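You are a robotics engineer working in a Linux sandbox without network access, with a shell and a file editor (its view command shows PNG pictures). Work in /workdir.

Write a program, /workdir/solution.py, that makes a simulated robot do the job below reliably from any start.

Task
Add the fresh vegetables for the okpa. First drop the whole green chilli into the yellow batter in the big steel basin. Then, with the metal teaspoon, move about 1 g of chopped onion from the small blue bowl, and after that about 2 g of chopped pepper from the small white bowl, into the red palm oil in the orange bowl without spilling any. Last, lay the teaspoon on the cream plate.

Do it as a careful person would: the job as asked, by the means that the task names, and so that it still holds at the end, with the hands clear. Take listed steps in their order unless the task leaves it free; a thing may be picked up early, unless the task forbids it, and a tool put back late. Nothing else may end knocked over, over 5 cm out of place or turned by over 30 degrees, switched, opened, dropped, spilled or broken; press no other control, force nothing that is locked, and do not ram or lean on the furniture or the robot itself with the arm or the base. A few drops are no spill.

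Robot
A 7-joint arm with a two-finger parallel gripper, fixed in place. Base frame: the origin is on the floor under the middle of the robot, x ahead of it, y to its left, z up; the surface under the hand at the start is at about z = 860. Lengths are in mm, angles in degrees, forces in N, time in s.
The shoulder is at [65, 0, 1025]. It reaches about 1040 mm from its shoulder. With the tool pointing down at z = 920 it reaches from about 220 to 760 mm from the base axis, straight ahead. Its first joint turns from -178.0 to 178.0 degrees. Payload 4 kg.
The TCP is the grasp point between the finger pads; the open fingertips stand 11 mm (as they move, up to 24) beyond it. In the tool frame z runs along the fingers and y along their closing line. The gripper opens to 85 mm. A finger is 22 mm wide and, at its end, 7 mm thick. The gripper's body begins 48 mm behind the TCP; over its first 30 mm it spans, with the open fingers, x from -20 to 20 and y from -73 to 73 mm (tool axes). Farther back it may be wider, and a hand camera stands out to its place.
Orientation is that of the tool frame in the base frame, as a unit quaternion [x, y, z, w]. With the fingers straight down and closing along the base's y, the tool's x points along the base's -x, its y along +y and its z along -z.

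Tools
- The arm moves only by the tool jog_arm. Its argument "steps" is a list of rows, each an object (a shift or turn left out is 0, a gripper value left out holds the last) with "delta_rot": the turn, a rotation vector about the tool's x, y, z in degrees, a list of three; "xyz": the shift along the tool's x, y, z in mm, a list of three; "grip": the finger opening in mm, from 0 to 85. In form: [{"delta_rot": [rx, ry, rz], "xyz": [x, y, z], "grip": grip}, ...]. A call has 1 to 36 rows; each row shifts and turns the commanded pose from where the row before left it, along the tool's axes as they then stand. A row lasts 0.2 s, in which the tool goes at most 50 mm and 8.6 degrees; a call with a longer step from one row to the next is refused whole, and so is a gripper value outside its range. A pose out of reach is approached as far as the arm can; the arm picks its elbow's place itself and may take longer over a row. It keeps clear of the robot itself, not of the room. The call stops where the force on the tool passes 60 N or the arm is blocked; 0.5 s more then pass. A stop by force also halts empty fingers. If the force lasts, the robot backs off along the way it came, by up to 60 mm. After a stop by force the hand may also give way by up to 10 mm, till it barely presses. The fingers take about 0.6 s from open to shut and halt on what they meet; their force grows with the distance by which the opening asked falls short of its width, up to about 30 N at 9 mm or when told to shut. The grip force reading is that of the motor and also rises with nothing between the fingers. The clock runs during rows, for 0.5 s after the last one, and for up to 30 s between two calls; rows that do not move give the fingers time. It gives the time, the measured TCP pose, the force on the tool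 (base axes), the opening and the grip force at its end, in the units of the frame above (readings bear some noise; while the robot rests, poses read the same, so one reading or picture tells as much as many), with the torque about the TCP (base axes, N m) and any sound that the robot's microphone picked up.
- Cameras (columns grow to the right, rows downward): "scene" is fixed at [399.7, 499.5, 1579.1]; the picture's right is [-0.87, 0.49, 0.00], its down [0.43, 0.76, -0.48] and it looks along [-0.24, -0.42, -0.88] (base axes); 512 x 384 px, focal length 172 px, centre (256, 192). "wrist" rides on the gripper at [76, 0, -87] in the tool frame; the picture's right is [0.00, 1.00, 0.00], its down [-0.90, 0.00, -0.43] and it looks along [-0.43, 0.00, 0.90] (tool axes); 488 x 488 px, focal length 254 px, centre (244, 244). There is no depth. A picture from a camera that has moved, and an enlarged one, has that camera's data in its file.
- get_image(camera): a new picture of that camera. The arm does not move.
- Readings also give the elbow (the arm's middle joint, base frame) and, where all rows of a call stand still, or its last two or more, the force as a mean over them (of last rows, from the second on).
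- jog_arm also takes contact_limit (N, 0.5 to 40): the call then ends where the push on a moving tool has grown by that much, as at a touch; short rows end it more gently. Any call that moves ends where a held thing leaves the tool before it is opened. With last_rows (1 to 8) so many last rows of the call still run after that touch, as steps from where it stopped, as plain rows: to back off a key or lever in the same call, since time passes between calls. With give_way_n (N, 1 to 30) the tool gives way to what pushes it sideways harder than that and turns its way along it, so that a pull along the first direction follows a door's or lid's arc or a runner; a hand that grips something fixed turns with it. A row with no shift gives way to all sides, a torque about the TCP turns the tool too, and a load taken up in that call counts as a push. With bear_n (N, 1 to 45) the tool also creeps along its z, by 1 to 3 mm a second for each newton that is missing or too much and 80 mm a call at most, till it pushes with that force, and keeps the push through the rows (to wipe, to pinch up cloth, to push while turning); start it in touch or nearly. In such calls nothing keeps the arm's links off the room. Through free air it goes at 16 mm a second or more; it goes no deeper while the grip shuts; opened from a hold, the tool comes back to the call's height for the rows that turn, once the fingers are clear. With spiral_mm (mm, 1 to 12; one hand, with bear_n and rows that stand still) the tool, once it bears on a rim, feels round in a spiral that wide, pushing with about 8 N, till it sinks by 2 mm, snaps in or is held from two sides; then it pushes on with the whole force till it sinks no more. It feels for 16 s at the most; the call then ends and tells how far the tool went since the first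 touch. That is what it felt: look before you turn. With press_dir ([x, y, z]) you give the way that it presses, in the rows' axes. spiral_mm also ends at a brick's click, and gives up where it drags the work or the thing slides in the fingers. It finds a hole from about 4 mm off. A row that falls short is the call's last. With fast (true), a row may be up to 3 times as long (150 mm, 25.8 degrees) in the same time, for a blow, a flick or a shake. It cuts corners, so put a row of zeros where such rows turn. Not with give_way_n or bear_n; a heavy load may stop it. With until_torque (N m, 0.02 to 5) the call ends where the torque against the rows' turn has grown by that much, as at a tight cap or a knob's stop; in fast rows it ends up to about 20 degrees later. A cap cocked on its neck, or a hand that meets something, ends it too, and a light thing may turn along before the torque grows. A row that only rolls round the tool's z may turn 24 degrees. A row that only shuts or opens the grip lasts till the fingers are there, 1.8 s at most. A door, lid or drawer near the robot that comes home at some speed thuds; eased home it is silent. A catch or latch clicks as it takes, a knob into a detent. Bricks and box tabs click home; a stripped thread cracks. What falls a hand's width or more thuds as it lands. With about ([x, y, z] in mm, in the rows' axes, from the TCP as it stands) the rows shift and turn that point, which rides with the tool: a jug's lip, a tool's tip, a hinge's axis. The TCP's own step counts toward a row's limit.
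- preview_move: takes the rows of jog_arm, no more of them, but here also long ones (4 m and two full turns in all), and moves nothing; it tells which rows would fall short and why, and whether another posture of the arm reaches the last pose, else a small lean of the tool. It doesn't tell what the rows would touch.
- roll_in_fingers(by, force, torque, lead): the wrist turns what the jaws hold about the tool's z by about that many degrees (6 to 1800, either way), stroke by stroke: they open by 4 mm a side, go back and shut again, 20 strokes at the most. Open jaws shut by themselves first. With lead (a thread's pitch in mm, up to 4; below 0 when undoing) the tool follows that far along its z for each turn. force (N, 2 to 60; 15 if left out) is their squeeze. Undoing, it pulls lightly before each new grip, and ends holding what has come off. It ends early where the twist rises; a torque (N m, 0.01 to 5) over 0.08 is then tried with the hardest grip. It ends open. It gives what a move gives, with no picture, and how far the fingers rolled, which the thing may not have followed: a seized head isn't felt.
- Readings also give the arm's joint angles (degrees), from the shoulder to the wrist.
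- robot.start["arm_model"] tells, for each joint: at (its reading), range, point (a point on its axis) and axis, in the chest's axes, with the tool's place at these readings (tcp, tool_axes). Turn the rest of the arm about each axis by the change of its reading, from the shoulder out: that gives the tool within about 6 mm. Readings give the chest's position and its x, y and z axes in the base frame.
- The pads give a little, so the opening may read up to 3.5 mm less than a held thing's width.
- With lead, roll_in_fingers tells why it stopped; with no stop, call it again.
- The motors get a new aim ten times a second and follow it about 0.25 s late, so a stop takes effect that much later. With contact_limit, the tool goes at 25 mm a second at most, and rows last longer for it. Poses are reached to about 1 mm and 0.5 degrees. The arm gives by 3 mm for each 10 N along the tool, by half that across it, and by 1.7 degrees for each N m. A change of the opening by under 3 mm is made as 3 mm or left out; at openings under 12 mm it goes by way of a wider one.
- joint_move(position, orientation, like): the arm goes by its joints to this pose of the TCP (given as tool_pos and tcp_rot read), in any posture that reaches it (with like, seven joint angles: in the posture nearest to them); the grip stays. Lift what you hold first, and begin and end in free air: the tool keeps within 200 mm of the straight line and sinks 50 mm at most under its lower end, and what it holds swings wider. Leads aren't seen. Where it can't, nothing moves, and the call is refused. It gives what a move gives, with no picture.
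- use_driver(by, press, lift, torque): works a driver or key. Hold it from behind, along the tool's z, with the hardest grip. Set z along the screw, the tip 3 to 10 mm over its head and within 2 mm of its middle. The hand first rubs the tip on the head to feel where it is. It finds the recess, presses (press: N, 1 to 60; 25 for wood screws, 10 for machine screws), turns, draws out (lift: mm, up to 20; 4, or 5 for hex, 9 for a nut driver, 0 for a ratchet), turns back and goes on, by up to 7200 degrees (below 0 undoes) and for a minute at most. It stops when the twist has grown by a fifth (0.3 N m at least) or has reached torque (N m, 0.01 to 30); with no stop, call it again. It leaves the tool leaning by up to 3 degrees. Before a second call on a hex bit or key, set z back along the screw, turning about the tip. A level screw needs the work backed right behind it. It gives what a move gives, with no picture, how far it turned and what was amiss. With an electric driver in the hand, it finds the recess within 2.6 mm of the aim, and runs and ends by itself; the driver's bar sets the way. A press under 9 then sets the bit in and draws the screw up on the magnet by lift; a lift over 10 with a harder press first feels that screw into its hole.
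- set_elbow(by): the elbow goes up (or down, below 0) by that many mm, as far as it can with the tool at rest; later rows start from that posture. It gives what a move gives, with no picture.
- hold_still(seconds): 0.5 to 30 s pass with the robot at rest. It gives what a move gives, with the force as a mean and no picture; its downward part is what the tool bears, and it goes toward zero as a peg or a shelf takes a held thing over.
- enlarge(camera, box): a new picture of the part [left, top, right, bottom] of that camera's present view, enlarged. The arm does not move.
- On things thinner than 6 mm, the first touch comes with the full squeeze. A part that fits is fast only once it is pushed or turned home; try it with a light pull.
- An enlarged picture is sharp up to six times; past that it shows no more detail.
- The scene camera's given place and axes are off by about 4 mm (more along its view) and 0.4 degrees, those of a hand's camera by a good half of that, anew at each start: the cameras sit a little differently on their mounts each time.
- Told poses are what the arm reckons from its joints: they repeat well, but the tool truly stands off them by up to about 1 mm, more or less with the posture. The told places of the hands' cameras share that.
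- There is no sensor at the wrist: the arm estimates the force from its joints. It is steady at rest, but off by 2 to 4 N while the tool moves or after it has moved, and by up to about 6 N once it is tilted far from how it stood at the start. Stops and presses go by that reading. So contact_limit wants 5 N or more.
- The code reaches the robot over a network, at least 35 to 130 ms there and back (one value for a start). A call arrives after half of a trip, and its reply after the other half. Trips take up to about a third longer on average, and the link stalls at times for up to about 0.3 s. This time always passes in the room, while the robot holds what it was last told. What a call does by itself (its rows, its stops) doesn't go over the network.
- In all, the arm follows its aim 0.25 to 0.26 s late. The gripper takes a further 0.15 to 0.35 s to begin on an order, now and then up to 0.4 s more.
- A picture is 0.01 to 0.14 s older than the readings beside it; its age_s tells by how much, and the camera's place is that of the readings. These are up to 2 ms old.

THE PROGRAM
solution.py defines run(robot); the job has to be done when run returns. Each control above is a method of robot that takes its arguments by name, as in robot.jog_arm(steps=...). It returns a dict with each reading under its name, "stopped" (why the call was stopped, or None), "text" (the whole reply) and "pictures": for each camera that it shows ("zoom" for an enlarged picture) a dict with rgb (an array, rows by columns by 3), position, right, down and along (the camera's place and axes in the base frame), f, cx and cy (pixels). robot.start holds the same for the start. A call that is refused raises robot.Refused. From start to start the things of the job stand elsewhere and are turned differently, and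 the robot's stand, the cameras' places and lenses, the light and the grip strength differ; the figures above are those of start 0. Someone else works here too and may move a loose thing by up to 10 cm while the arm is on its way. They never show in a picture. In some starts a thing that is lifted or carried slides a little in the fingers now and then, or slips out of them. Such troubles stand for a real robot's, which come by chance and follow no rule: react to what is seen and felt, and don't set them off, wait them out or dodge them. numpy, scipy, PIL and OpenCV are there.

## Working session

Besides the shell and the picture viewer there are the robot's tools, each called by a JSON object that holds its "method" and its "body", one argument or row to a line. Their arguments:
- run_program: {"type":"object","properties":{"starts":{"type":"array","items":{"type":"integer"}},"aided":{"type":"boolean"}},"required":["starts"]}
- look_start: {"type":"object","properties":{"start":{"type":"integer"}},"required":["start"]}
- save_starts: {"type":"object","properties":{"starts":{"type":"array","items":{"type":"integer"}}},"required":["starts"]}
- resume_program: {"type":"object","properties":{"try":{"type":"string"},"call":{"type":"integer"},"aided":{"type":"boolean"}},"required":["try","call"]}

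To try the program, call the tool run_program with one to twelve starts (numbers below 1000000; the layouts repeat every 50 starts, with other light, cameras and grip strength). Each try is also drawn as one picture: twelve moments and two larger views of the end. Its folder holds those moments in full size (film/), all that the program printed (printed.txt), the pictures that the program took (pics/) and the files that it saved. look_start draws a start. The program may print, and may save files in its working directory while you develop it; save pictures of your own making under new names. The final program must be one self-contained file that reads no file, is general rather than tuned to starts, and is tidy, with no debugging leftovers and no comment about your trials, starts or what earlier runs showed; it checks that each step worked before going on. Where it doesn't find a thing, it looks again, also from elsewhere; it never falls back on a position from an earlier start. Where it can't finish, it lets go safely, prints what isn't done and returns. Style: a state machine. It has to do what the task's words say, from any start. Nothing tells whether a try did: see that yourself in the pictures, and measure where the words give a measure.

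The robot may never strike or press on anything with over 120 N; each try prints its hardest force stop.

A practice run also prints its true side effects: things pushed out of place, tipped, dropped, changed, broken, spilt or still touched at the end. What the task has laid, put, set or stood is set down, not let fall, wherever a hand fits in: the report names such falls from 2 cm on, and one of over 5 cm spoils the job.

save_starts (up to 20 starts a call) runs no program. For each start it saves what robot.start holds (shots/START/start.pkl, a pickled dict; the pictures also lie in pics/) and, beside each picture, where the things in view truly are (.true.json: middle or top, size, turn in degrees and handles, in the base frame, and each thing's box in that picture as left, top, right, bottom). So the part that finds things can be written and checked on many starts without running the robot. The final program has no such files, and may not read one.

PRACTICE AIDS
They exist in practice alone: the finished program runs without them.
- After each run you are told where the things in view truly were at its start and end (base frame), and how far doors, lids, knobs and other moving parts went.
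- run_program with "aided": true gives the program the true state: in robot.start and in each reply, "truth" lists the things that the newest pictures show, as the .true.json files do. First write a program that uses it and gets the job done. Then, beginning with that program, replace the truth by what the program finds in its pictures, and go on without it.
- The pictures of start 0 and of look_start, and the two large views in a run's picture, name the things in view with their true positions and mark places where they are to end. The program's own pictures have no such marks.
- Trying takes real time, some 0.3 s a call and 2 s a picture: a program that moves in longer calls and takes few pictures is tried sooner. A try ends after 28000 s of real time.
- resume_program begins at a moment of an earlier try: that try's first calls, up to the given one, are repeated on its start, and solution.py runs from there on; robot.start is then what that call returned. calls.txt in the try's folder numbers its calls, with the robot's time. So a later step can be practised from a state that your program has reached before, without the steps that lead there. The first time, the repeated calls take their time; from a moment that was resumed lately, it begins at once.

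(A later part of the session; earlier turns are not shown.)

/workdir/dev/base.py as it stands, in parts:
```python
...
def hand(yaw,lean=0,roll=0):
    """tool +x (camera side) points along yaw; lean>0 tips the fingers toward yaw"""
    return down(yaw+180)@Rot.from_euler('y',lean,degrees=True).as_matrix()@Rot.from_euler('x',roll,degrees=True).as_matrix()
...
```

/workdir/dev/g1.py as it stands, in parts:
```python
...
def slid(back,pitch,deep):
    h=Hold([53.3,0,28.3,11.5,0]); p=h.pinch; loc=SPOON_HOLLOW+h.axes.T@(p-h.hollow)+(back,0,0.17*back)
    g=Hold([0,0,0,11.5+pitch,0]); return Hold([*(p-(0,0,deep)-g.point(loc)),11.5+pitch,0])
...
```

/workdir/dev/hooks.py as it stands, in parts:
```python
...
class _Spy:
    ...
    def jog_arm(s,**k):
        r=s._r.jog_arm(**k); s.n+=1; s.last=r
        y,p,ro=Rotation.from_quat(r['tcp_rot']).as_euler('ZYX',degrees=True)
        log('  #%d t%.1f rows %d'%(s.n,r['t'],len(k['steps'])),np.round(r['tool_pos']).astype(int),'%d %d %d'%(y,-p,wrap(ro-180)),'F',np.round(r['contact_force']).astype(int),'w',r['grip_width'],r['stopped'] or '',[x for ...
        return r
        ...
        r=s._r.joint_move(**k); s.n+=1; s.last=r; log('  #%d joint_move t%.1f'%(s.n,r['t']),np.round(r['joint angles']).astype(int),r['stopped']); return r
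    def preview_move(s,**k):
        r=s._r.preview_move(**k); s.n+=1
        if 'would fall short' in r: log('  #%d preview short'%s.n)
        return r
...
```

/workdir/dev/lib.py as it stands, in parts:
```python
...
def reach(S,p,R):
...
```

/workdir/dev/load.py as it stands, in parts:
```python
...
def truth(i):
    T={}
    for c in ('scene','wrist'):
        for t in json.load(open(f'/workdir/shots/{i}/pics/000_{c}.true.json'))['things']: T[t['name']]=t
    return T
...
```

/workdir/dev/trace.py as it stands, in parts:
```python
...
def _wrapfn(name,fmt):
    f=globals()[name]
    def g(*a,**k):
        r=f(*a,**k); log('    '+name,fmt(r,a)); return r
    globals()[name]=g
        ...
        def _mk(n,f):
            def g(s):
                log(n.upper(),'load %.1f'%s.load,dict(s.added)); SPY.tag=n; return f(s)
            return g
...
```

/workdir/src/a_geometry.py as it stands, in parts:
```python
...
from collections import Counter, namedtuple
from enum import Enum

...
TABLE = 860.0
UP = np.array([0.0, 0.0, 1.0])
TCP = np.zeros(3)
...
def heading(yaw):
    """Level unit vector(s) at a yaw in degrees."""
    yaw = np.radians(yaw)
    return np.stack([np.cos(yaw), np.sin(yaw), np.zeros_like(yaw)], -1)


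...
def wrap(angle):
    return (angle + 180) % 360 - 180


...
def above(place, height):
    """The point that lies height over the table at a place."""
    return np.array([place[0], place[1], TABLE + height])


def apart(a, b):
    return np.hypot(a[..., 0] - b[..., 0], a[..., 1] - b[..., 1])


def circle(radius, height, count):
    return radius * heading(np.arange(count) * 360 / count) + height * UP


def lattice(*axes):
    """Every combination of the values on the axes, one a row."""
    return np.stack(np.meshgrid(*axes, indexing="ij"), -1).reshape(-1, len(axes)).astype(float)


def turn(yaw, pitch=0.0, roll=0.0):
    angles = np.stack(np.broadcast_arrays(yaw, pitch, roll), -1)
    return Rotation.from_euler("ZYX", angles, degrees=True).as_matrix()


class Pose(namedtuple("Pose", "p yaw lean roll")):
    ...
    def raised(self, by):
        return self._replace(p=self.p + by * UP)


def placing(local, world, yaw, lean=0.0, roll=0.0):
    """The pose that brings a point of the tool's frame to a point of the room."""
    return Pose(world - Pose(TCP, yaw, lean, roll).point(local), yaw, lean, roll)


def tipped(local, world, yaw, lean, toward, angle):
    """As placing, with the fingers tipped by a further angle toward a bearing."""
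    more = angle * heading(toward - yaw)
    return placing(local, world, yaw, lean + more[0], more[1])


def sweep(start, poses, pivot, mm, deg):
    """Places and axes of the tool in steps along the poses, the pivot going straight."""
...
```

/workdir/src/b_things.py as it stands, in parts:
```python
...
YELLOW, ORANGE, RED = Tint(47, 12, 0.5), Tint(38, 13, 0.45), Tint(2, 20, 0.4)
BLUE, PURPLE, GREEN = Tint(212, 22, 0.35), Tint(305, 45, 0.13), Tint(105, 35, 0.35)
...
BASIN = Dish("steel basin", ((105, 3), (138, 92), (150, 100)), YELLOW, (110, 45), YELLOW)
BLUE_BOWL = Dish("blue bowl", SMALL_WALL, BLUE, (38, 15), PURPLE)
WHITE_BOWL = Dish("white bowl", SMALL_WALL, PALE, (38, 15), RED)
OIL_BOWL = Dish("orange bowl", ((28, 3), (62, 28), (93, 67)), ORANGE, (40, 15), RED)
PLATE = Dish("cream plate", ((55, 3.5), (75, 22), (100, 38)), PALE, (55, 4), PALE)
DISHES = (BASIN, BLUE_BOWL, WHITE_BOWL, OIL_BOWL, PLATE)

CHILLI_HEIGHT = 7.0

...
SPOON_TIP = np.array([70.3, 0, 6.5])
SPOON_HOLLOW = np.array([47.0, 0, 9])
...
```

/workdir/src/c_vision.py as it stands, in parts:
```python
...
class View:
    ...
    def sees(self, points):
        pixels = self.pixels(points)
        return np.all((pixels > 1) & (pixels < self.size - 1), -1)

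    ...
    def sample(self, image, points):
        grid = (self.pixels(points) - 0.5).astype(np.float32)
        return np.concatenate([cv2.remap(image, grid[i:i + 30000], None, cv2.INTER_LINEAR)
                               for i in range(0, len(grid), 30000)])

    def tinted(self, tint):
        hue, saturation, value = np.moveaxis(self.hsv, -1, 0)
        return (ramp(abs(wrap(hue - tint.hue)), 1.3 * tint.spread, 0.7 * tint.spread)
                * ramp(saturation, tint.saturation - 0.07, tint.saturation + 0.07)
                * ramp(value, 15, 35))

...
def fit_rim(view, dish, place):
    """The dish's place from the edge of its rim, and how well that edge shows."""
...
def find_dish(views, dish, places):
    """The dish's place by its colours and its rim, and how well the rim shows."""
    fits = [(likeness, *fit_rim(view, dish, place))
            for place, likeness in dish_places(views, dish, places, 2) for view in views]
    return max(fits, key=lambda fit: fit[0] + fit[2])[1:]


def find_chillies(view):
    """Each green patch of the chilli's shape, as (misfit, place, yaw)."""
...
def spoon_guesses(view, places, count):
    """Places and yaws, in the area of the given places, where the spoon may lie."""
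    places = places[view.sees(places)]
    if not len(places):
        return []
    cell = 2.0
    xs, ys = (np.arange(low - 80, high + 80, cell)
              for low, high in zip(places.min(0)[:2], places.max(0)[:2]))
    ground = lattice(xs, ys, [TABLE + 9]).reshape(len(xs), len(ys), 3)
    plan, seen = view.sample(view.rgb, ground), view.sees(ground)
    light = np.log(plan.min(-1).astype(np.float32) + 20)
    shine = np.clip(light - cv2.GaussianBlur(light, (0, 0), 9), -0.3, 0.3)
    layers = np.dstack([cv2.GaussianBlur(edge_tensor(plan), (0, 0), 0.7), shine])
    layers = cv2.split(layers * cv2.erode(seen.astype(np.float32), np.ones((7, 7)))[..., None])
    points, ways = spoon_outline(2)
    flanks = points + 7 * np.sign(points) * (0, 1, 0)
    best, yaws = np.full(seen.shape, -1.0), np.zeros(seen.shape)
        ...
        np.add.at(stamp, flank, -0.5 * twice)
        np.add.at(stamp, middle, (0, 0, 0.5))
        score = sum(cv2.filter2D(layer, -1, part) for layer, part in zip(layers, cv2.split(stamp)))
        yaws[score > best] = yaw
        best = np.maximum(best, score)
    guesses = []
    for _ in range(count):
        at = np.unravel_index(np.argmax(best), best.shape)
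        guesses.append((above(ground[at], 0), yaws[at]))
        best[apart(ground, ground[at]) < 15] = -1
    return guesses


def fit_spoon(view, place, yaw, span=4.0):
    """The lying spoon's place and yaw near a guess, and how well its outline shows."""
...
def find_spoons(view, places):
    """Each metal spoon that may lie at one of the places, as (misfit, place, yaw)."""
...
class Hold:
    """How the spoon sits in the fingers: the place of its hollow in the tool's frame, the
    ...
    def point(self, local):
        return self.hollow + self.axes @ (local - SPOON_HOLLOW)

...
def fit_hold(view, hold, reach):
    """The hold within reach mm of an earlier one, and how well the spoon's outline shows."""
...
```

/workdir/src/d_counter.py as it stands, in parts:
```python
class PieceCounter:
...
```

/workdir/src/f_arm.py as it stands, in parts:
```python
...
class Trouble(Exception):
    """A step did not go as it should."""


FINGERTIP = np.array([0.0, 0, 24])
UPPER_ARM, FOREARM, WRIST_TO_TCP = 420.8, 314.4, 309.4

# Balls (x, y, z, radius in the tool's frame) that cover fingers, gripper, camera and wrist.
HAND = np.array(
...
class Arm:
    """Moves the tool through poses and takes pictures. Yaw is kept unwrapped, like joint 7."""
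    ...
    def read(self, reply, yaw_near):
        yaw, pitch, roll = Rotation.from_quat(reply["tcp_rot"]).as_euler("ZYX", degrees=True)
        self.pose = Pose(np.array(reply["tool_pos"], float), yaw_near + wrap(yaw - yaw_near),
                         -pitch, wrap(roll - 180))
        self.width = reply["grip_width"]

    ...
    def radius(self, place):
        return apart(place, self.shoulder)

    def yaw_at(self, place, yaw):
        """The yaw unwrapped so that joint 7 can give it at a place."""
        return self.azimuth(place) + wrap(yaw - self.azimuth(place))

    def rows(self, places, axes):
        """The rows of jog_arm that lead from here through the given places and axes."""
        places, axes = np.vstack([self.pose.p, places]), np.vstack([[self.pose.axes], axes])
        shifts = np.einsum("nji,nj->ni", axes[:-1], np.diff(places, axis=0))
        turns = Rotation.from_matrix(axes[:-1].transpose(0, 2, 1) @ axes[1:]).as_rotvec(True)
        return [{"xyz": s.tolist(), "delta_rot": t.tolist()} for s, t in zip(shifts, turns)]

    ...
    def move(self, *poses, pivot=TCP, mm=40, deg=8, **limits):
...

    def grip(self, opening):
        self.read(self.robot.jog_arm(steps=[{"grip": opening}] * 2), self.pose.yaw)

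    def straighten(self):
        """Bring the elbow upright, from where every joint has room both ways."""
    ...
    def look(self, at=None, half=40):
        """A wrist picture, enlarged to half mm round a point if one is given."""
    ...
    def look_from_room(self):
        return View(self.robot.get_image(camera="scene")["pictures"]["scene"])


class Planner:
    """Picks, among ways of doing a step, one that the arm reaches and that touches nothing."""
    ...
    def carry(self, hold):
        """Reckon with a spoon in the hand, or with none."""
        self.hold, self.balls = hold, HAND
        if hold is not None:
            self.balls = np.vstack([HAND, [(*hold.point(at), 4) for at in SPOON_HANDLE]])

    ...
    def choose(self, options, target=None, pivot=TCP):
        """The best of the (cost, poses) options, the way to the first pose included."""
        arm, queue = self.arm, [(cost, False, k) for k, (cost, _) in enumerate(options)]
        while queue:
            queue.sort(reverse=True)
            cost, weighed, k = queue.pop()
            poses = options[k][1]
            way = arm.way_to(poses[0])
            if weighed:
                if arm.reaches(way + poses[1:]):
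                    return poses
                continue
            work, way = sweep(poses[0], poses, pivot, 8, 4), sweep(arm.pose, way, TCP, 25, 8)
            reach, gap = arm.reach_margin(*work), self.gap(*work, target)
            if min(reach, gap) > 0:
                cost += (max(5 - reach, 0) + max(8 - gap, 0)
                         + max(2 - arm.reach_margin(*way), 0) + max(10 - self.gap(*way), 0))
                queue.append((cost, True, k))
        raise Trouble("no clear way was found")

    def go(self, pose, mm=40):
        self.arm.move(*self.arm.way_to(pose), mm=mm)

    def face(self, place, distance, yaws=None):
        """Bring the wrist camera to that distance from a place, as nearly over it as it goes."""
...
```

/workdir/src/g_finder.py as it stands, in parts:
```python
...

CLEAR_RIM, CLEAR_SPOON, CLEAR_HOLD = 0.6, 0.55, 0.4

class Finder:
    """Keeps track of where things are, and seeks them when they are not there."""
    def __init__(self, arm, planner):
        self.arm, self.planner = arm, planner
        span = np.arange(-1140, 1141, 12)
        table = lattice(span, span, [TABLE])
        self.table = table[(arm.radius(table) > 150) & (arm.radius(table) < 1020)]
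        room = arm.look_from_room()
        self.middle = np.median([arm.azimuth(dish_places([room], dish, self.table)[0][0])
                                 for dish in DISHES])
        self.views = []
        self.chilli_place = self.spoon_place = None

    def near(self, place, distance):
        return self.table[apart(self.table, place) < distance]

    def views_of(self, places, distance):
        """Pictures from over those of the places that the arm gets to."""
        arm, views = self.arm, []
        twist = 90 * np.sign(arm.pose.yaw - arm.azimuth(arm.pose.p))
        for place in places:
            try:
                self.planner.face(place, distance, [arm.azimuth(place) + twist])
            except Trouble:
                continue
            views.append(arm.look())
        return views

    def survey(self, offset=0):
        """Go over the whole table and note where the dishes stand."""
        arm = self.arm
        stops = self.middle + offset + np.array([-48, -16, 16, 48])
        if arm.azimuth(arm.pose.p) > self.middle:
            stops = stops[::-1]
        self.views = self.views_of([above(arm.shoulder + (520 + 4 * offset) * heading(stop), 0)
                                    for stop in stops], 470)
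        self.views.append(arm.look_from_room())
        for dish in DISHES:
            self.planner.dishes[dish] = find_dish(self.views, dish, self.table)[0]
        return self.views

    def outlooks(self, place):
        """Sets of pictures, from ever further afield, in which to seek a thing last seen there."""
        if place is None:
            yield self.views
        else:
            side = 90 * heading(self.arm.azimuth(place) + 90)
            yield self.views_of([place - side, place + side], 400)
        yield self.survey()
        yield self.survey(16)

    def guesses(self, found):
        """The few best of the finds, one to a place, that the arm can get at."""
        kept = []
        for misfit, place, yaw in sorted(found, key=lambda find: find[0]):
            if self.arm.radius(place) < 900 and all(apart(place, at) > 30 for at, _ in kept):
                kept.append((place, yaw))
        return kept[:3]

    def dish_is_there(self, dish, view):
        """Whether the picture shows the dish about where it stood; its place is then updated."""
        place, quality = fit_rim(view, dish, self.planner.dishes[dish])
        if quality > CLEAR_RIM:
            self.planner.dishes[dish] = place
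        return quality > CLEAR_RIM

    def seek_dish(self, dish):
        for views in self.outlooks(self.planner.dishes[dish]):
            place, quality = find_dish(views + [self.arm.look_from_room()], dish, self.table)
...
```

```bash
cd /workdir && python - <<'E'
import re
p='src/g_finder.py'; s=open(p).read()
s=s.replace("CLEAR_RIM, CLEAR_SPOON, CLEAR_HOLD = 0.6, 0.55, 0.4","CLEAR_RIM, CLEAR_SPOON, CLEAR_HOLD = 0.6, 0.55, 0.5")
s=s.replace("""        self.views = []
        self.chilli_place = self.spoon_place = None

    def near(self, place, distance):
        return self.table[apart(self.table, place) < distance]
""","""        self.lies = {}
""")
a=s.index("    def survey(self, offset=0):"); 
s=s[:a]+'''    def survey(self, offset=0):
        """Go over the whole table and note where the dishes stand."""
        arm = self.arm
        stops = self.middle + offset + np.array([-48, -16, 16, 48])
        if arm.azimuth(arm.pose.p) > self.middle:
            stops = stops[::-1]
        views = self.views_of([above(arm.shoulder + (520 + 4 * offset) * heading(stop), 0)
                               for stop in stops], 470) + [arm.look_from_room()]
        for dish in DISHES:
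            self.planner.dishes[dish] = find_dish(views, dish, self.table)[0]
        return views

    def outlooks(self, place):
        """Sets of pictures, from ever further afield, in which to seek a thing last seen there."""
        if place is not None:
            side = 90 * heading(self.arm.azimuth(place) + 90)
            yield self.views_of([place - side, place + side], 400)
        yield self.survey()
        yield self.survey(16)

    def guesses(self, thing, views):
        """The few likeliest places and yaws of the chilli or the spoon within the arm's reach."""
        within = self.table[self.arm.radius(self.table) < 760]
        found = [find for view in views for find in
                 (find_chillies(view) if thing is Thing.CHILLI else find_spoons(view, within))]
        kept = []
        for _, place, yaw in sorted(found, key=lambda find: find[0]):
            if self.arm.radius(place) < 900 and all(apart(place, at) > 30 for at, _ in kept):
                kept.append((place, yaw))
        return kept[:3]

    def candidates(self, thing):
        """Places and yaws that are worth a close look, beginning where the thing last lay."""
        place = None
        if thing in self.lies:
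            place, yaw = self.lies[thing]
            yield place, yaw
        for views in self.outlooks(place):
            yield from self.guesses(thing, views)

    def dish_is_there(self, dish, view):
        """Whether the picture shows the dish about where it stood; its place is then updated."""
        place, quality = fit_rim(view, dish, self.planner.dishes[dish])
        if quality > CLEAR_RIM:
            self.planner.dishes[dish] = place
        return quality > CLEAR_RIM

    def seek_dish(self, dish):
        for views in self.outlooks(self.planner.dishes[dish]):
            place, quality = find_dish(views + [self.arm.look_from_room()], dish, self.table)
            if quality > CLEAR_RIM:
                self.planner.dishes[dish] = place
                return
        raise Trouble(f"the {dish.name} was not found")

    def chilli(self):
        """The chilli's place and yaw, seen from close by."""
        arm = self.arm
        for guess, yaw in self.candidates(Thing.CHILLI):
            with suppress(NoWay):
                self.planner.face(guess, 280, [arm.yaw_at(guess, yaw + end) for end in (0, 180)])
                for misfit, place, yaw in sorted(find_chillies(arm.look()), key=lambda f: f[0]):
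                    if misfit < 0.7 and arm.radius(place) < 900:
                        self.lies[Thing.CHILLI] = place, yaw
                        return place, yaw
        raise Trouble("the chilli was not found")

    def spoon(self):
        """The metal spoon's place and yaw, seen from close by."""
        arm = self.arm
        for guess, yaw in self.candidates(Thing.SPOON):
            with suppress(NoWay):
                yaw = arm.yaw_at(guess, yaw)
                self.planner.face(guess, 240, [yaw])
                place, yaw, quality = fit_spoon(arm.look(guess, 90), guess, yaw, 10)
                if quality > CLEAR_SPOON:
                    self.lies[Thing.SPOON] = place, yaw
                    return place, yaw
        raise Trouble("the teaspoon was not found")
'''
s=s.replace("""            try:
                self.planner.face(place, distance, [arm.azimuth(place) + twist])
            except Trouble:
                continue
            views.append(arm.look())
""","""            with suppress(NoWay):
                self.planner.face(place, distance, [arm.azimuth(place) + twist])
                views.append(arm.look())
""")
open(p,'w').write(s)

p='src/a_geometry.py'; s=open(p).read()
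s=s.replace("from enum import Enum","from contextlib import suppress\nfrom enum import Enum")
open(p,'w').write(s)

p='src/b_things.py'; s=open(p).read()
s=s.replace("CHILLI_HEIGHT = 7.0","Thing = Enum(\"Thing\", \"CHILLI SPOON\")\nCHILLI_HEIGHT = 7.0")
open(p,'w').write(s)

p='src/f_arm.py'; s=open(p).read()
s=s.replace('''    """A step did not go as it should."""

''','''    """A step did not go as it should."""


class NoWay(Trouble):
    """The arm has no clear way to do a step."""

''',1)
s=s.replace('raise Trouble("no clear way was found")','raise NoWay("no clear way was found")')
s=s.replace('''    def grip(self, opening):''','''    def lower(self, pose):
        """Go gently down to the pose, or as far as the first touch."""
        places, axes = sweep(self.pose, [pose], TCP, 5, 4)
        self.read(self.robot.jog_arm(steps=self.rows(places, axes), contact_limit=10), pose.yaw)

    def rest(self):
        self.read(self.robot.hold_still(seconds=1), self.pose.yaw)

    def grip(self, opening):''')
open(p,'w').write(s)

p='src/c_vision.py'; s=open(p).read()
s=s.replace("ground = lattice(xs, ys, [TABLE + 9])","ground = lattice(xs, ys, [places[0, 2] + 9])")
s=s.replace("guesses.append((above(ground[at], 0), yaws[at]))","guesses.append((ground[at] - 9 * UP, yaws[at]))")
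open(p,'w').write(s)
E
cat > src/h_job.py <<'E'


# ---------------------------------------------------------------- the job

Portion = namedtuple("Portion", "name source grams piece_grams")
PORTIONS = (Portion("onion", BLUE_BOWL, 1.0, 0.145), Portion("pepper", WHITE_BOWL, 2.0, 0.112))

# Ways of the spoon's tip: its place from the middle of the dish, its height and its pitch.
STROKE = np.array([(-20, 6, 52), (-10, 6, 48), (0, 6, 44), (10, 6, 41), (20, 6, 38),
                   (28, 6.5, 34), (33, 9, 31), (37, 12, 28), (41, 17, 25), (44, 23, 21),
                   (46, 30, 17), (46, 40, 12), (44, 52, 5), (40, 70, -5), (25, 100, -12)], float)
CARRY_PITCH = -14
SETTLE = ((22, 125, -32), (22, 125, -32), (22, 125, CARRY_PITCH))

HEEL = np.array([-11.0, 0, 24])
GRASP_ALONG = -18
SPOON_ON_PLATE = 10

State = Enum("State", "SURVEY PICK_CHILLI DROP_CHILLI PICK_SPOON SCOOP COUNT POUR PUT_BACK "
                      "SET_DOWN LAY_SPOON CHECK RECOVER GIVE_UP END")
PATIENCE = {State.PICK_SPOON: 18, State.SCOOP: 50, State.COUNT: 35, State.POUR: 30,
            State.PUT_BACK: 30, State.SET_DOWN: 16, State.RECOVER: 16}


class Job:
    """The state machine. Each state does one step, checks it and names the state to follow."""

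    def __init__(self, robot):
        self.arm = Arm(robot)
        self.planner = Planner(self.arm)
        self.finder = Finder(self.arm, self.planner)
        self.counter = PieceCounter()
        self.visits = Counter()
        self.held = None
        self.hold_clear = self.chilli_added = self.spoon_laid = self.spilled = False
        self.portions = list(PORTIONS)
        self.added = Counter()
        self.load, self.load_fits = 0, False
        self.tracks = []

    def run(self):
        state = State.SURVEY
        while state is not State.END:
            self.visits[state] += 1
            if self.visits[state] > PATIENCE.get(state, 8):
                state = State.GIVE_UP
            try:
                state = getattr(self, state.name.lower())()
            except (Trouble, self.arm.robot.Refused) as trouble:
                print(f"{state.name}: {trouble}")
                state = State.END if state is State.GIVE_UP else State.RECOVER
        self.report()

    def due(self):
        """The state that follows from what is done and what is in the hand."""
        if not self.planner.dishes:
            return State.SURVEY
        if not self.chilli_added:
            return State.DROP_CHILLI if self.held else State.PICK_CHILLI
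        if not self.held:
            return State.PICK_SPOON
        if self.load is None:
            return State.COUNT
        if self.load:
            return State.POUR if self.load_fits else State.PUT_BACK
        if not self.portions:
            return State.LAY_SPOON
        hold = self.planner.hold
        fit = self.hold_clear and hold.hollow[0] > 43 and hold.lean < 24
        return State.SCOOP if fit else State.SET_DOWN

    def survey(self):
        self.arm.straighten()
        views = self.finder.survey()
        for thing in Thing:
            for lie in self.finder.guesses(thing, views)[:1]:
                self.finder.lies[thing] = lie
        return State.PICK_CHILLI

    # ---- the chilli

    def pick_chilli(self):
        arm = self.arm
        arm.grip(28)
        place, yaw = self.finder.chilli()
        options = []
        for skew, end, angle in lattice((-18, 0, 18), (0, 180), range(0, 36, 2)):
            pose = tipped(FINGERTIP, place, arm.yaw_at(place, yaw + end + skew), 0,
                          arm.azimuth(place), angle)
            lift = 0.7 + abs(pose.axes[2, :2]) @ (11, 14)
            cost = 3 * lift + abs(skew) / 6 + abs(pose.yaw - arm.pose.yaw) / 200
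            options.append((cost, [pose.raised(130), pose.raised(lift + 30), pose.raised(lift)]))
        over, near, down = self.planner.choose(options, place)
        self.planner.go(over)
        arm.move(near)
        view = arm.look()
        spine = place + CHILLI_HEIGHT * UP + np.outer(np.arange(-15, 16, 3), heading(yaw))
        if view.sample(view.tinted(GREEN), spine[None]).mean() < 0.35:
            raise Trouble("the chilli is no longer under the fingers")
        arm.move(down, contact_limit=15)
        arm.grip(0)
        if arm.width < 8:
            raise Trouble("the fingers missed the chilli")
        self.held = Thing.CHILLI
        arm.move(down.raised(140), mm=25)
        return State.DROP_CHILLI

    def drop_chilli(self):
        arm = self.arm
        self.planner.face(self.planner.dishes[BASIN] + 60 * UP, 330)
        if not self.finder.dish_is_there(BASIN, arm.look()):
            self.finder.seek_dish(BASIN)
        middle = self.planner.dishes[BASIN]
        azimuth, level = arm.azimuth(middle), BASIN.fill[1]
        options = []
        for twist, angle, short in lattice(range(-150, 151, 30), range(0, 46, 5), (0, 25, 50)):
            spot = above(middle - short * heading(azimuth), level + 22)
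            pose = tipped(FINGERTIP, spot, azimuth + twist, 0, azimuth, angle)
            cost = angle / 8 + short / 15 + abs(pose.yaw - arm.pose.yaw) / 60
            options.append((cost, [pose.raised(70), pose]))
        over, down = self.planner.choose(options, middle)
        self.planner.go(over)
        view = arm.look()
        batter = down.point(FINGERTIP) + circle(45, -22, 24)
        batter = batter[view.sees(batter)]
        if arm.width < 8 or view.sample(view.tinted(YELLOW), batter[None]).mean() < 0.6:
            raise Trouble("the chilli is not over the batter")
        arm.move(down, mm=25)
        arm.grip(38)
        arm.move(over)
        arm.grip(0)
        if arm.width > 5:
            raise Trouble("the chilli is still in the fingers")
        self.held, self.chilli_added = None, True
        return State.PICK_SPOON

    # ---- the spoon in the hand

    def pick_spoon(self):
        arm = self.arm
        arm.grip(20)
        place, yaw = self.finder.spoon()

        def grasp(lean):
            down = placing(HEEL, above(place + GRASP_ALONG * heading(yaw), 0.7), yaw, lean)
            return [down.raised(90), down.raised(30), down]

        over, near, _ = self.planner.choose([(abs(lean - 12), grasp(lean))
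                                             for lean in (12, 6, 17, 0, 22)])
        self.planner.go(over)
        arm.move(near)
        place, yaw, quality = fit_spoon(arm.look(), place, yaw)
        if quality < CLEAR_HOLD:
            raise Trouble("the teaspoon is no longer under the fingers")
        over, near, down = grasp(near.lean)
        arm.move(down, contact_limit=15)
        arm.grip(0)
        if not 4 < arm.width < 11:
            raise Trouble("the fingers missed the teaspoon's handle")
        hollow = (place + turn(yaw) @ SPOON_HOLLOW - arm.pose.p) @ arm.pose.axes
        self.held, self.hold_clear = Thing.SPOON, True
        self.planner.carry(Hold([hollow[0], 0, hollow[2], arm.pose.lean, 0]))
        arm.move(down.raised(120), mm=25)
        self.follow_spoon(arm.look())
        return self.due()

    def follow_spoon(self, view):
        """Note how the spoon sits in the fingers, where it may have slid."""
        if self.arm.width < 3:
            raise Trouble("the teaspoon has left the fingers")
        hold, quality = fit_hold(view, self.planner.hold, 9)
        if quality < CLEAR_HOLD + 0.1:
            hold, quality = fit_hold(view, self.planner.hold, 27)
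        self.hold_clear = quality > CLEAR_HOLD
        if quality > CLEAR_HOLD - 0.1:
            self.planner.carry(hold)

    def spoon_poses(self, place, yaw, way):
        """The poses that lead the spoon's tip along a way that is reckoned from a place."""
        hold = self.planner.hold
        return [placing(hold.tip, above(place + along * heading(yaw), height), yaw,
                        hold.lean - pitch) for along, height, pitch in way]

    def steer(self, place, way, **pace):
        self.arm.move(*self.spoon_poses(place, self.yaw, way), pivot=self.planner.hold.tip, **pace)

    def approach(self, dish, ways, cost=lambda yaw: 0):
        """Choose a side and one of the ways, which are in order of liking, and go along its
        first two marks. Gives the rest of it, or None if dish or spoon are not as planned."""
        arm, planner = self.arm, self.planner
        place, tip = planner.dishes[dish], planner.hold.tip
        choices = [(yaw, rank) for yaw in arm.azimuth(place) + np.arange(-160, 161, 10)
                   for rank in range(len(ways))]
        options = [(cost(yaw) + rank + abs(yaw - arm.pose.yaw) / 200,
                    self.spoon_poses(place, yaw, ways[rank])) for yaw, rank in choices]
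        poses = planner.choose(options, place, tip)
        self.yaw, rank = choices[[option[1] is poses for option in options].index(True)]
        planner.go(poses[0], 30)
        arm.move(poses[1], pivot=tip, mm=15, deg=5)
        view = arm.look()
        self.follow_spoon(view)
        there = self.finder.dish_is_there(dish, view)
        if there and apart(planner.dishes[dish], place) < 10 \
                and np.linalg.norm(planner.hold.tip - tip) < 7:
            return ways[rank][2:]
        self.steer(place, ways[rank][:1], mm=15, deg=5)
        if not there:
            self.finder.seek_dish(dish)
        return None

    # ---- the portions

    @property
    def wanted(self):
        """How many pieces of the present portion are still to go."""
        portion = self.portions[0]
        return portion.grams / portion.piece_grams - self.added[portion.name]

    def helping(self):
        return np.clip(self.wanted, 2, 7)

    def scoop(self):
        """Draw the spoon through the bowl, the further the more pieces are wanted."""
        source = self.portions[0].source
        start = 28 - 2.4 * self.helping()
        pitch = np.interp(start + 4, STROKE[:6, 0], STROKE[:6, 2])
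        way = [(10, 110, 0), (10, 75, 0), (start - 8, 58, pitch + 12), (start - 8, 24, pitch + 10),
               (start + 2, 6, pitch + 4), *STROKE[STROKE[:, 0] > min(start + 4, 24)], *SETTLE]
        way = self.approach(source, [way], lambda yaw: sum(
            3 * np.exp(-(wrap(yaw - track) / 35) ** 2) for track in self.tracks[-6:]))
        if way and self.due() is State.SCOOP:
            place = self.planner.dishes[source]
            self.steer(place, way[:2])
            self.tracks.append(self.yaw)
            self.load = None
            self.steer(place, way[2:-len(SETTLE)], mm=7, deg=4)
        return self.due()

    def pieces_on_spoon(self):
        arm = self.arm
        self.follow_spoon(arm.look())
        hold = self.planner.hold
        return self.counter.count(arm.look(arm.pose.point(hold.hollow), 38), hold)

    def count(self):
        """Count the load as it was scooped, and again when it has slid to the spoon's back."""
        first = self.pieces_on_spoon()
        self.steer(self.planner.dishes[self.portions[0].source], SETTLE, mm=15, deg=5)
        second = self.pieces_on_spoon()
        load = (first + second) / 2
        self.load = load if second > 0.5 else 0
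        self.load_fits = self.hold_clear and load < self.wanted + 1.2
        return self.due()

    def tip_out(self, dish):
        """Tip the load into the dish. Gives the number of pieces that have left the spoon."""
        rim = dish.wall[-1][1]
        way = self.approach(dish, [
            ((15, 115, CARRY_PITCH), (5, rim + 20, 0), (-5, 42, 30), (-8, 42, 48), (-8, height, 76),
             (0, 90, 40), (15, 115, 0)) for height in (48, 56, 64, 72)])
        if not way:
            return 0
        self.steer(self.planner.dishes[dish], way[:3], mm=15, deg=5)
        self.steer(self.planner.dishes[dish], way[3:])
        self.counter.stub = 0
        before, left = self.load, self.pieces_on_spoon()
        self.counter.stub = 6
        self.load = left if left > 0.5 else 0
        return before - self.load

    def pour(self):
        self.added[self.portions[0].name] += self.tip_out(OIL_BOWL)
        if not self.load and self.wanted < 1.1:
            self.portions.pop(0)
            self.tracks = []
        return self.due()

    def put_back(self):
        self.tip_out(self.portions[0].source)
        return self.due()

    # ---- letting go

    def release(self, down):
        """Lower what is held to that pose, let go of it and draw the hand away."""
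        arm = self.arm
        arm.lower(down.raised(max(TABLE + 0.7 - down.point(HEEL)[2], 0)))
        arm.grip(arm.width + 14)
        self.held = None
        self.planner.carry(None)
        arm.move(arm.pose.raised(30), mm=10)
        arm.move(arm.pose.raised(90))

    def set_down(self):
        """Put what is held back where it lay, so that it can be taken afresh."""
        arm = self.arm
        place, yaw = self.finder.lies[self.held]

        def down(yaw):
            if self.held is Thing.CHILLI:
                return tipped(FINGERTIP, above(place, 8), yaw, 0, arm.azimuth(place), 12)
            return self.spoon_poses(place, yaw, [(SPOON_TIP[0], SPOON_TIP[2] + 2, 0)])[0]

        downs = [down(arm.yaw_at(place, yaw + skew)) for skew in (0, -15, 15, -30, 30, 180)]
        over, near = self.planner.choose([(rank, [pose.raised(110), pose.raised(25)])
                                          for rank, pose in enumerate(downs)])
        self.planner.go(over, 30)
        arm.move(near, mm=25)
        if self.held is Thing.SPOON:
            self.follow_spoon(arm.look())
        self.finder.lies[self.held] = place, near.yaw
        self.release(down(near.yaw))
        return self.due()

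    def lay_spoon(self):
        tip, height = SPOON_TIP[0], SPOON_TIP[2] + SPOON_ON_PLATE + 3
        if not self.approach(PLATE, [((tip, 120, 0), (tip, 60, 0), (tip, height + 12, 0))]):
            return State.LAY_SPOON
        self.release(*self.spoon_poses(self.planner.dishes[PLATE], self.yaw, [(tip, height, 0)]))
        return State.CHECK

    def check(self):
        """See that the spoon lies on the plate."""
        arm, plate = self.arm, self.planner.dishes[PLATE]
        self.planner.face(plate, 260)
        view = arm.look(plate, 120)
        self.finder.dish_is_there(PLATE, view)
        plate = self.planner.dishes[PLATE]
        self.spoon_laid = any(apart(place, plate) < 40 for _, place, _
                              in find_spoons(view, plate[None] + SPOON_ON_PLATE * UP))
        if self.spoon_laid or self.visits[State.CHECK] > 2:
            return State.END
        return State.CHECK

    # ---- when things go wrong

    def recover(self):
        """Feel what is still in the fingers, and rise clear."""
        arm = self.arm
        arm.rest()
        if self.held and arm.width < 3.5:
            self.finder.lies[self.held] = above(arm.pose.p, 0), arm.pose.yaw
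            self.chilli_added |= apart(arm.pose.p, self.planner.dishes[BASIN]) < 100
            self.spilled |= self.load != 0
            self.held, self.load = None, 0
            self.planner.carry(None)
        if not self.held:
            arm.grip(max(arm.width, 26))
        if arm.pose.p[2] < TABLE + 150:
            arm.move(arm.pose.raised(30), mm=10)
            lean = self.planner.hold.lean - CARRY_PITCH if self.planner.hold else arm.pose.lean
            arm.move(arm.pose._replace(p=above(arm.pose.p, 180), lean=lean), mm=20, deg=5)
        return self.due()

    def give_up(self):
        """Put the load back and set down what is held."""
        for step in (self.recover, self.put_back, self.put_back, self.set_down, self.set_down):
            with suppress(Trouble):
                if step == self.recover or self.held and (self.load != 0 or step == self.set_down):
                    self.load = 1 if self.load is None else self.load
                    step()
        return State.END

    def report(self):
        for portion in PORTIONS:
            grams = self.added[portion.name] * portion.piece_grams
            print(f"{portion.name}: about {grams:.2f} g of {portion.grams:g} g in the oil")
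        undone = ["the chilli is not in the batter"] * (not self.chilli_added)
        undone += [f"the {portion.name} is not all in the oil" for portion in self.portions]
        undone += ["the teaspoon was not seen on the plate"] * (not self.spoon_laid)
        undone += ["a spoonful fell with the teaspoon"] * bool(self.spilled)
        print("Not done: " + "; ".join(undone) if undone else "Done.")


def run(robot):
    Job(robot).run()
E
sed -i 's/    def preview_move(s,\*\*k):/    def hold_still(s,**k):\n        r=s._r.hold_still(**k); s.n+=1; s.last=r; return r\n    def preview_move(s,**k):/' dev/hooks.py
sed -i "s/'load %.1f'%s.load,dict(s.added)/'load',s.load,{k:round(float(v),1) for k,v in s.added.items()}/" dev/trace.py
cat >> dev/trace.py <<'E'
_wrapfn('fit_spoon',lambda r,a:'q%.2f'%r[2]+(' err %s'%np.round(r[0]-SPY.truth['teaspoon']['centre'],1) if 'teaspoon' in SPY.truth else ''))
E
dev/build.sh dev/hooks.py dev/trace.py
```

```text
1214 solution.py
```

{"method": "run_program", "body": {
  "starts": [1,4],
  "aided": true
}}

```text
start 1: the program ran to its end; ended at 932 s after 599 calls; force stops 1, the hardest at 60 N; side effects: tin was pushed out of place; cube was pushed out of place; tin was pushed out of place; tin was pushed out of place; tin was pushed out of place; cube was pushed out of place; picture: runs/026_start1/film.png
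truly, at the start (base frame, mm): chilli pepper middle [442.0, 294.0, 866.0], turned 95.0 degrees; steel basin middle [805.0, -40.0, 910.0], turned 81.0 degrees; teaspoon middle [367.0, -66.0, 867.0], turned 118.0 degrees; blue bowl middle [544.0, 148.0, 884.0], turned -101.0 degrees; orange bowl middle [500.0, -240.0, 893.0], turned -90.0 degrees; white bowl middle [549.0, -32.0, 884.0], turned -93.0 degrees; cream plate middle [359.0, -467.0, 879.0], turned 0.0 degrees
truly, at the end (base frame, mm): steel basin middle [618.0, 518.0, 910.0], turned 109.0 degrees; teaspoon middle [434.0, -155.0, 912.0], turned 132.0 degrees; blue bowl middle [544.0, 148.0, 884.0], turned -101.0 degrees; orange bowl middle [501.0, -241.0, 893.0], turned -90.0 degrees; white bowl middle [549.0, -32.0, 884.0], turned -93.0 degrees; cream plate middle [359.0, -467.0, 879.0], turned 0.0 degrees; chilli pepper middle [911.0, 340.0, 866.0], turned -68.0 degrees; ladle middle [824.0, 556.0, 900.0], turned -76.0 degrees; small green bowl middle [479.0, 463.0, 878.0], turned 115.0 degrees; top counter drawer middle [476.0, 333.0, 728.0], slid to 0.0 (shut 0.0, open 475.0); chilli pepper middle [1003.0, 370.0, 867.0], turned -59.0 degrees; onion middle [970.0, 460.0, 899.0], turned 20.0 degrees; wooden stirring stick middle [380.0, 430.0, 866.0], turned -90.0 degrees
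truly, parts that move: top counter drawer slides from 0 (shut) to 475 (open) mm: 0 at the start, 0 to 0 on the way, 0 at the end; second counter drawer slides from 0 (shut) to 475 (open) mm: 0 at the start, 0 to 0 on the way, 0 at the end; left counter cupboard door turns from 0 (shut) to 108 (open) degrees: 0 at the start, 0 to 0 on the way, 0 at the end
PICK_SPOON: stopped in row 5: the held thing left the tool; the commanded pose is now the measured one
PICK_SPOON: stopped in row 5: the held thing left the tool; the commanded pose is now the measured one
PICK_SPOON: the arm fell short of its aim
RECOVER: the arm fell short of its aim
PICK_SPOON: the teaspoon was not found
PICK_SPOON: the arm fell short of its aim
PICK_SPOON: stopped in row 4: the force on the tool passed its limit at 60 N (the readings are from after the stop); the commanded pose is now the measured one
PICK_SPOON: the arm fell short of its aim
RECOVER: the arm fell short of its aim
PICK_SPOON: the arm fell short of its aim
RECOVER: the arm fell short of its aim
PICK_SPOON: the arm fell short of its aim
RECOVER: stopped in row 4: the arm was blocked (hand on something outside); the commanded pose is now the measured one
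PICK_SPOON: the teaspoon was not found
PICK_SPOON: the teaspoon was not found
PICK_SPOON: the teaspoon was not found
PICK_SPOON: the teaspoon was not found
onion: about 0.00 g of 1 g in the oil
pepper: about 0.00 g of 2 g in the oil
Not done: the onion is not all in the oil; the pepper is not all in the oil; the teaspoon was not seen on the plate

start 4: the program ran to its end; ended at 234 s after 176 calls; force stops 0; side effects: none; picture: runs/026_start4/film.png
truly, at the start (base frame, mm): chilli pepper middle [449.0, 601.0, 866.0], turned -51.0 degrees; steel basin middle [672.0, 491.0, 910.0], turned -45.0 degrees; teaspoon middle [347.0, 168.0, 867.0], turned -41.0 degrees; blue bowl middle [336.0, 404.0, 884.0], turned -122.0 degrees; orange bowl middle [594.0, 184.0, 893.0], turned -45.0 degrees; white bowl middle [450.0, 304.0, 884.0], turned -143.0 degrees; cream plate middle [691.0, -111.0, 879.0], turned 97.0 degrees
truly, at the end (base frame, mm): steel basin middle [672.0, 491.0, 910.0], turned -45.0 degrees; teaspoon middle [690.0, -111.0, 876.0], turned -61.0 degrees; blue bowl middle [336.0, 404.0, 884.0], turned -122.0 degrees; orange bowl middle [594.0, 184.0, 893.0], turned -45.0 degrees; white bowl middle [450.0, 304.0, 884.0], turned -143.0 degrees; cream plate middle [691.0, -111.0, 879.0], turned 97.0 degrees; pink spoon middle [859.0, -265.0, 867.0], turned -45.0 degrees; kettle lid middle [889.0, 167.0, 1004.0], turned 116.0 degrees; aluminium kettle middle [871.0, 204.0, 986.0], turned 116.0 degrees
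truly, parts that move: blender speed dial turns from 0 (shut) to 80 (open) degrees: 0 at the start, 0 to 0 on the way, 0 at the end
PICK_SPOON: stopped in row 4: the held thing left the tool; the commanded pose is now the measured one
onion: about 0.87 g of 1 g in the oil
pepper: about 2.02 g of 2 g in the oil
Not done: the teaspoon was not seen on the plate
```

```bash
cd /workdir && sed -n '/PICK_SPOON/,$p' runs/026_start1/log.txt | grep -v "fit_spoon q0.[0-4]" | cut -c1-150 | head -150
```

```text
PICK_SPOON load 0 {}
  #37 t55.2 rows 2 [ 797  -42 1020] 26 17 -9 F [ 1  1 -1] w 19.9  
  #39 t58.5 rows 12 [ 393 -115 1001] 117 12 0 F [1 0 1] w 19.9  
  #40 picture
    fit_spoon q0.73 err [-0.3  0.2 -7. ]
  #42 t59.8 rows 2 [372 -77 976] 117 12 0 F [1 0 2] w 19.9  
  #43 t60.8 rows 2 [373 -77 916] 117 11 0 F [1 0 1] w 19.9  
  #44 picture
    fit_spoon q0.76 err [-0.3 -0.2 -7. ]
  #45 t62.8 rows 1 [372 -77 887] 117 11 0 F [1 0 1] w 19.9  
  #46 t64.2 rows 2 [372 -77 887] 117 11 0 F [2 0 1] w 6.6  
  #47 t65.7 rows 5 [ 372  -76 1007] 117 11 0 F [0 1 0] w 0.0 stopped in row 5: the held thing left the tool; the commanded pose is now the measured on
RECOVER load 0 {}
  #49 t68.8 rows 2 [ 372  -76 1006] 117 11 0 F [ 0  1 -1] w 25.9  
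  #50 t70.1 rows 3 [ 372  -76 1037] 117 11 0 F [1 0 0] w 25.9  
  #51 t71.0 rows 1 [ 372  -76 1040] 117 11 0 F [ 0  0 -1] w 25.9  
PICK_SPOON load 0 {}
  #52 t72.2 rows 2 [ 372  -76 1040] 117 11 0 F [ 0  0 -2] w 19.9  
  #54 t73.3 rows 2 [ 399 -127  999] 117 11 0 F [2 0 0] w 19.9  
  #55 picture
  #57 t75.9 rows 8 [ 323 -211 1161] 60 11 0 F [2 1 1] w 19.9  
  #58 picture
  #60 t78.7 rows 6 [ 395  -46 1160] 92 11 0 F [ 1 -1  1] w 19.9  
  #61 picture
    fit_spoon q0.60 err [-0.1 -1.5 -7. ]
    fit_spoon q0.52 err [224.9 224.   -7. ]
  #63 t84.1 rows 6 [ 422 -179  999] 117 12 0 F [1 1 0] w 19.9  
  #64 picture
    fit_spoon q0.61 err [ 0.5 -0.9 -7. ]
  #66 t85.5 rows 2 [ 402 -141  977] 118 11 0 F [1 0 1] w 19.9  
  #67 t86.5 rows 2 [ 403 -140  916] 118 12 0 F [1 1 0] w 19.9  
  #68 picture
    fit_spoon q0.67 err [ 1.1 -1.3 -7. ]
  #69 t88.5 rows 1 [ 402 -142  887] 118 11 0 F [0 0 1] w 19.9  
  #70 t89.9 rows 2 [ 402 -142  887] 118 11 0 F [0 0 1] w 7.3  
  #71 t91.7 rows 5 [ 404 -141 1007] 118 11 0 F [1 0 1] w 0.0 stopped in row 5: the held thing left the tool; the commanded pose is now the measured on
RECOVER load 0 {}
  #73 t94.7 rows 2 [ 404 -141 1007] 118 11 0 F [1 0 1] w 25.9  
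  #74 t96.1 rows 4 [ 404 -141 1037] 118 11 0 F [1 0 0] w 25.9  
  #75 t96.9 rows 1 [ 404 -141 1040] 118 11 0 F [ 2 -1  0] w 25.9  
PICK_SPOON load 0 {}
  #76 t98.5 rows 2 [ 404 -141 1040] 118 11 0 F [ 2 -1  0] w 19.9  
  #78 t100.4 rows 2 [ 430 -188  999] 118 11 0 F [0 0 1] w 19.9  
  #79 picture
  #81 t104.1 rows 10 [ 337 -271 1159] 54 12 0 F [0 0 0] w 19.9  
  #82 picture
  #84 t107.0 rows 6 [ 429 -112 1160] 81 12 0 F [0 0 1] w 19.9  
  #85 picture
    fit_spoon q0.52 err [-204.9   96.7  -52. ]
    fit_spoon q0.51 err [-204.6  150.6  -52. ]
  #87 t115.9 rows 24 [232  -3 999] -92 12 0 F [1 0 1] w 19.9  
  #88 picture
  #90 t117.2 rows 2 [ 233   52 1000] -92 12 0 F [2 0 0] w 19.9  
  #91 picture
  #93 t120.5 rows 12 [ 344  374 1229] -43 11 8 F [ 0  0 -1] w 19.9  
  #94 picture
  #96 t123.2 rows 9 [ 501  171 1228] -74 11 8 F [ 1 -1  0] w 19.9  
  #97 picture
  #99 t126.0 rows 9 [ 522  -88 1227] -107 12 8 F [1 1 0] w 19.9  
  #100 picture
  #102 t129.3 rows 9 [ 407 -318 1228] -139 12 8 F [2 0 0] w 19.9  
  #103 picture
  #104 picture
    fit_spoon q0.51 err [195.  809.7 -52. ]
    fit_spoon q0.52 err [171.6 729.2 -52. ]
    fit_spoon q0.59 err [ -67.  -587.9  -52. ]
    fit_spoon q0.57 err [ -73.1 -587.1  -52. ]
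    fit_spoon q0.72 err [ -66.3 -582.   -52. ]
    fit_spoon q0.54 err [ 255.6 -301.4  -52. ]
  #105 preview short
  #106 preview short
  #107 preview short
  #108 preview short
  #109 preview short
  #110 preview short
  #112 t145.0 rows 10 [ 654 -392 1004] -69 19 4 F [-1  3 17] w 26.2  
RECOVER load 0 {}
  #114 t149.0 rows 2 [ 654 -390 1006] -68 19 4 F [1 1 4] w 28.7  
  #115 t151.1 rows 4 [ 654 -395 1020] -68 18 4 F [1 1 0] w 26.2  
RECOVER load 0 {}
  #117 t153.8 rows 2 [ 654 -395 1020] -68 18 4 F [1 1 0] w 26.2  
PICK_SPOON load 0 {}
  #118 t155.2 rows 2 [ 654 -395 1020] -68 18 4 F [1 1 0] w 19.6  
  #120 t160.9 rows 25 [ 429 -190 1000] 118 12 0 F [2 0 0] w 19.6  
  #121 picture
  #123 t163.8 rows 10 [ 337 -269 1161] 54 11 0 F [1 0 0] w 19.6  
  #124 picture
  #126 t165.8 rows 6 [ 430 -112 1159] 81 11 0 F [0 0 0] w 19.6  
  #127 picture
  #129 t172.0 rows 9 [ 322 -392 1224] 40 12 -7 F [1 0 1] w 19.6  
  #130 picture
  #132 t175.4 rows 9 [ 490 -193 1227] 72 11 -7 F [1 0 0] w 19.6  
  #133 picture
  #135 t178.0 rows 9 [ 526   65 1227] 104 11 -8 F [ 0 -1  0] w 19.6  
  #136 picture
  #138 t180.8 rows 9 [ 421  302 1228] 137 12 -8 F [1 1 1] w 19.6  
  #139 picture
  #140 picture
    fit_spoon q0.50 err [268.  133.7 -52. ]
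    fit_spoon q0.55 err [191. 720. -52.]
    fit_spoon q0.72 err [ -66.3 -582.2  -52. ]
  #142 t198.6 rows 25 [546 559 988] -44 12 23 F [0 0 2] w 19.6  
  #143 picture
  #145 t204.7 rows 20 [690 -74 998] 96 10 -7 F [1 0 0] w 19.6  
  #146 picture
  #147 preview short
  #148 preview short
  #149 preview short
  #150 preview short
  #151 preview short
  #152 preview short
  #154 t208.7 rows 12 [ 473 -339 1226] 56 12 -8 F [0 0 0] w 19.6  
  #155 picture
  #157 t211.3 rows 9 [ 590  -66 1224] 88 11 -7 F [0 0 1] w 19.6  
  #158 picture
  #160 t214.0 rows 9 [ 545  224 1226] 120 11 -7 F [0 0 1] w 19.6  
  #161 picture
  #163 t216.6 rows 9 [ 354  446 1228] 152 11 -8 F [1 0 2] w 19.6  
  #164 picture
  #165 picture
    fit_spoon q0.52 err [-31.1 553.6 -52. ]
    fit_spoon q0.52 err [378.8 662.1 -52. ]
    fit_spoon q0.72 err [ -66.4 -582.2  -52. ]
  #167 t232.2 rows 10 [392 345 999] 78 12 0 F [0 0 0] w 19.6  
  #168 picture
RECOVER load 0 {}
  #170 t235.4 rows 2 [392 345 999] 78 12 0 F [ 1 -1  0] w 26.2  
  #171 t236.7 rows 3 [ 392  345 1030] 78 12 0 F [0 0 0] w 26.2  
  #172 t237.5 rows 1 [ 392  345 1040] 78 12 0 F [0 0 0] w 26.2  
PICK_SPOON load 0 {}
  #173 t238.9 rows 2 [ 392  345 1040] 78 12 0 F [0 0 0] w 19.6  
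  #175 t242.8 rows 16 [ 428 -190 1000] 118 12 0 F [1 1 1] w 19.6  
  #176 picture
  #178 t245.7 rows 10 [ 337 -268 1160] 53 12 0 F [0 0 0] w 19.6  
  #179 picture
  #181 t248.5 rows 6 [ 429 -112 1159] 81 11 0 F [1 0 0] w 19.6  
  #182 picture
  #184 t255.5 rows 9 [ 324 -391 1227] 40 11 -7 F [0 0 0] w 19.6  
  #185 picture
  #187 t258.2 rows 9 [ 491 -191 1227] 72 11 -8 F [1 0 1] w 19.6  
  #188 picture
  #190 t261.6 rows 9 [ 525   64 1226] 104 11 -8 F [0 0 0] w 19.6  
  #191 picture
  #193 t264.3 rows 9 [ 420  302 1226] 136 11 -7 F [0 1 1] w 19.6  
  #194 picture
  #195 picture
    fit_spoon q0.58 err [ 109.4 -174.9  -52. ]
    fit_spoon q0.50 err [171.7 173.2 -52. ]
    fit_spoon q0.50 err [271.  134.5 -52. ]
    fit_spoon q0.51 err [191.6 256.2 -52. ]
```

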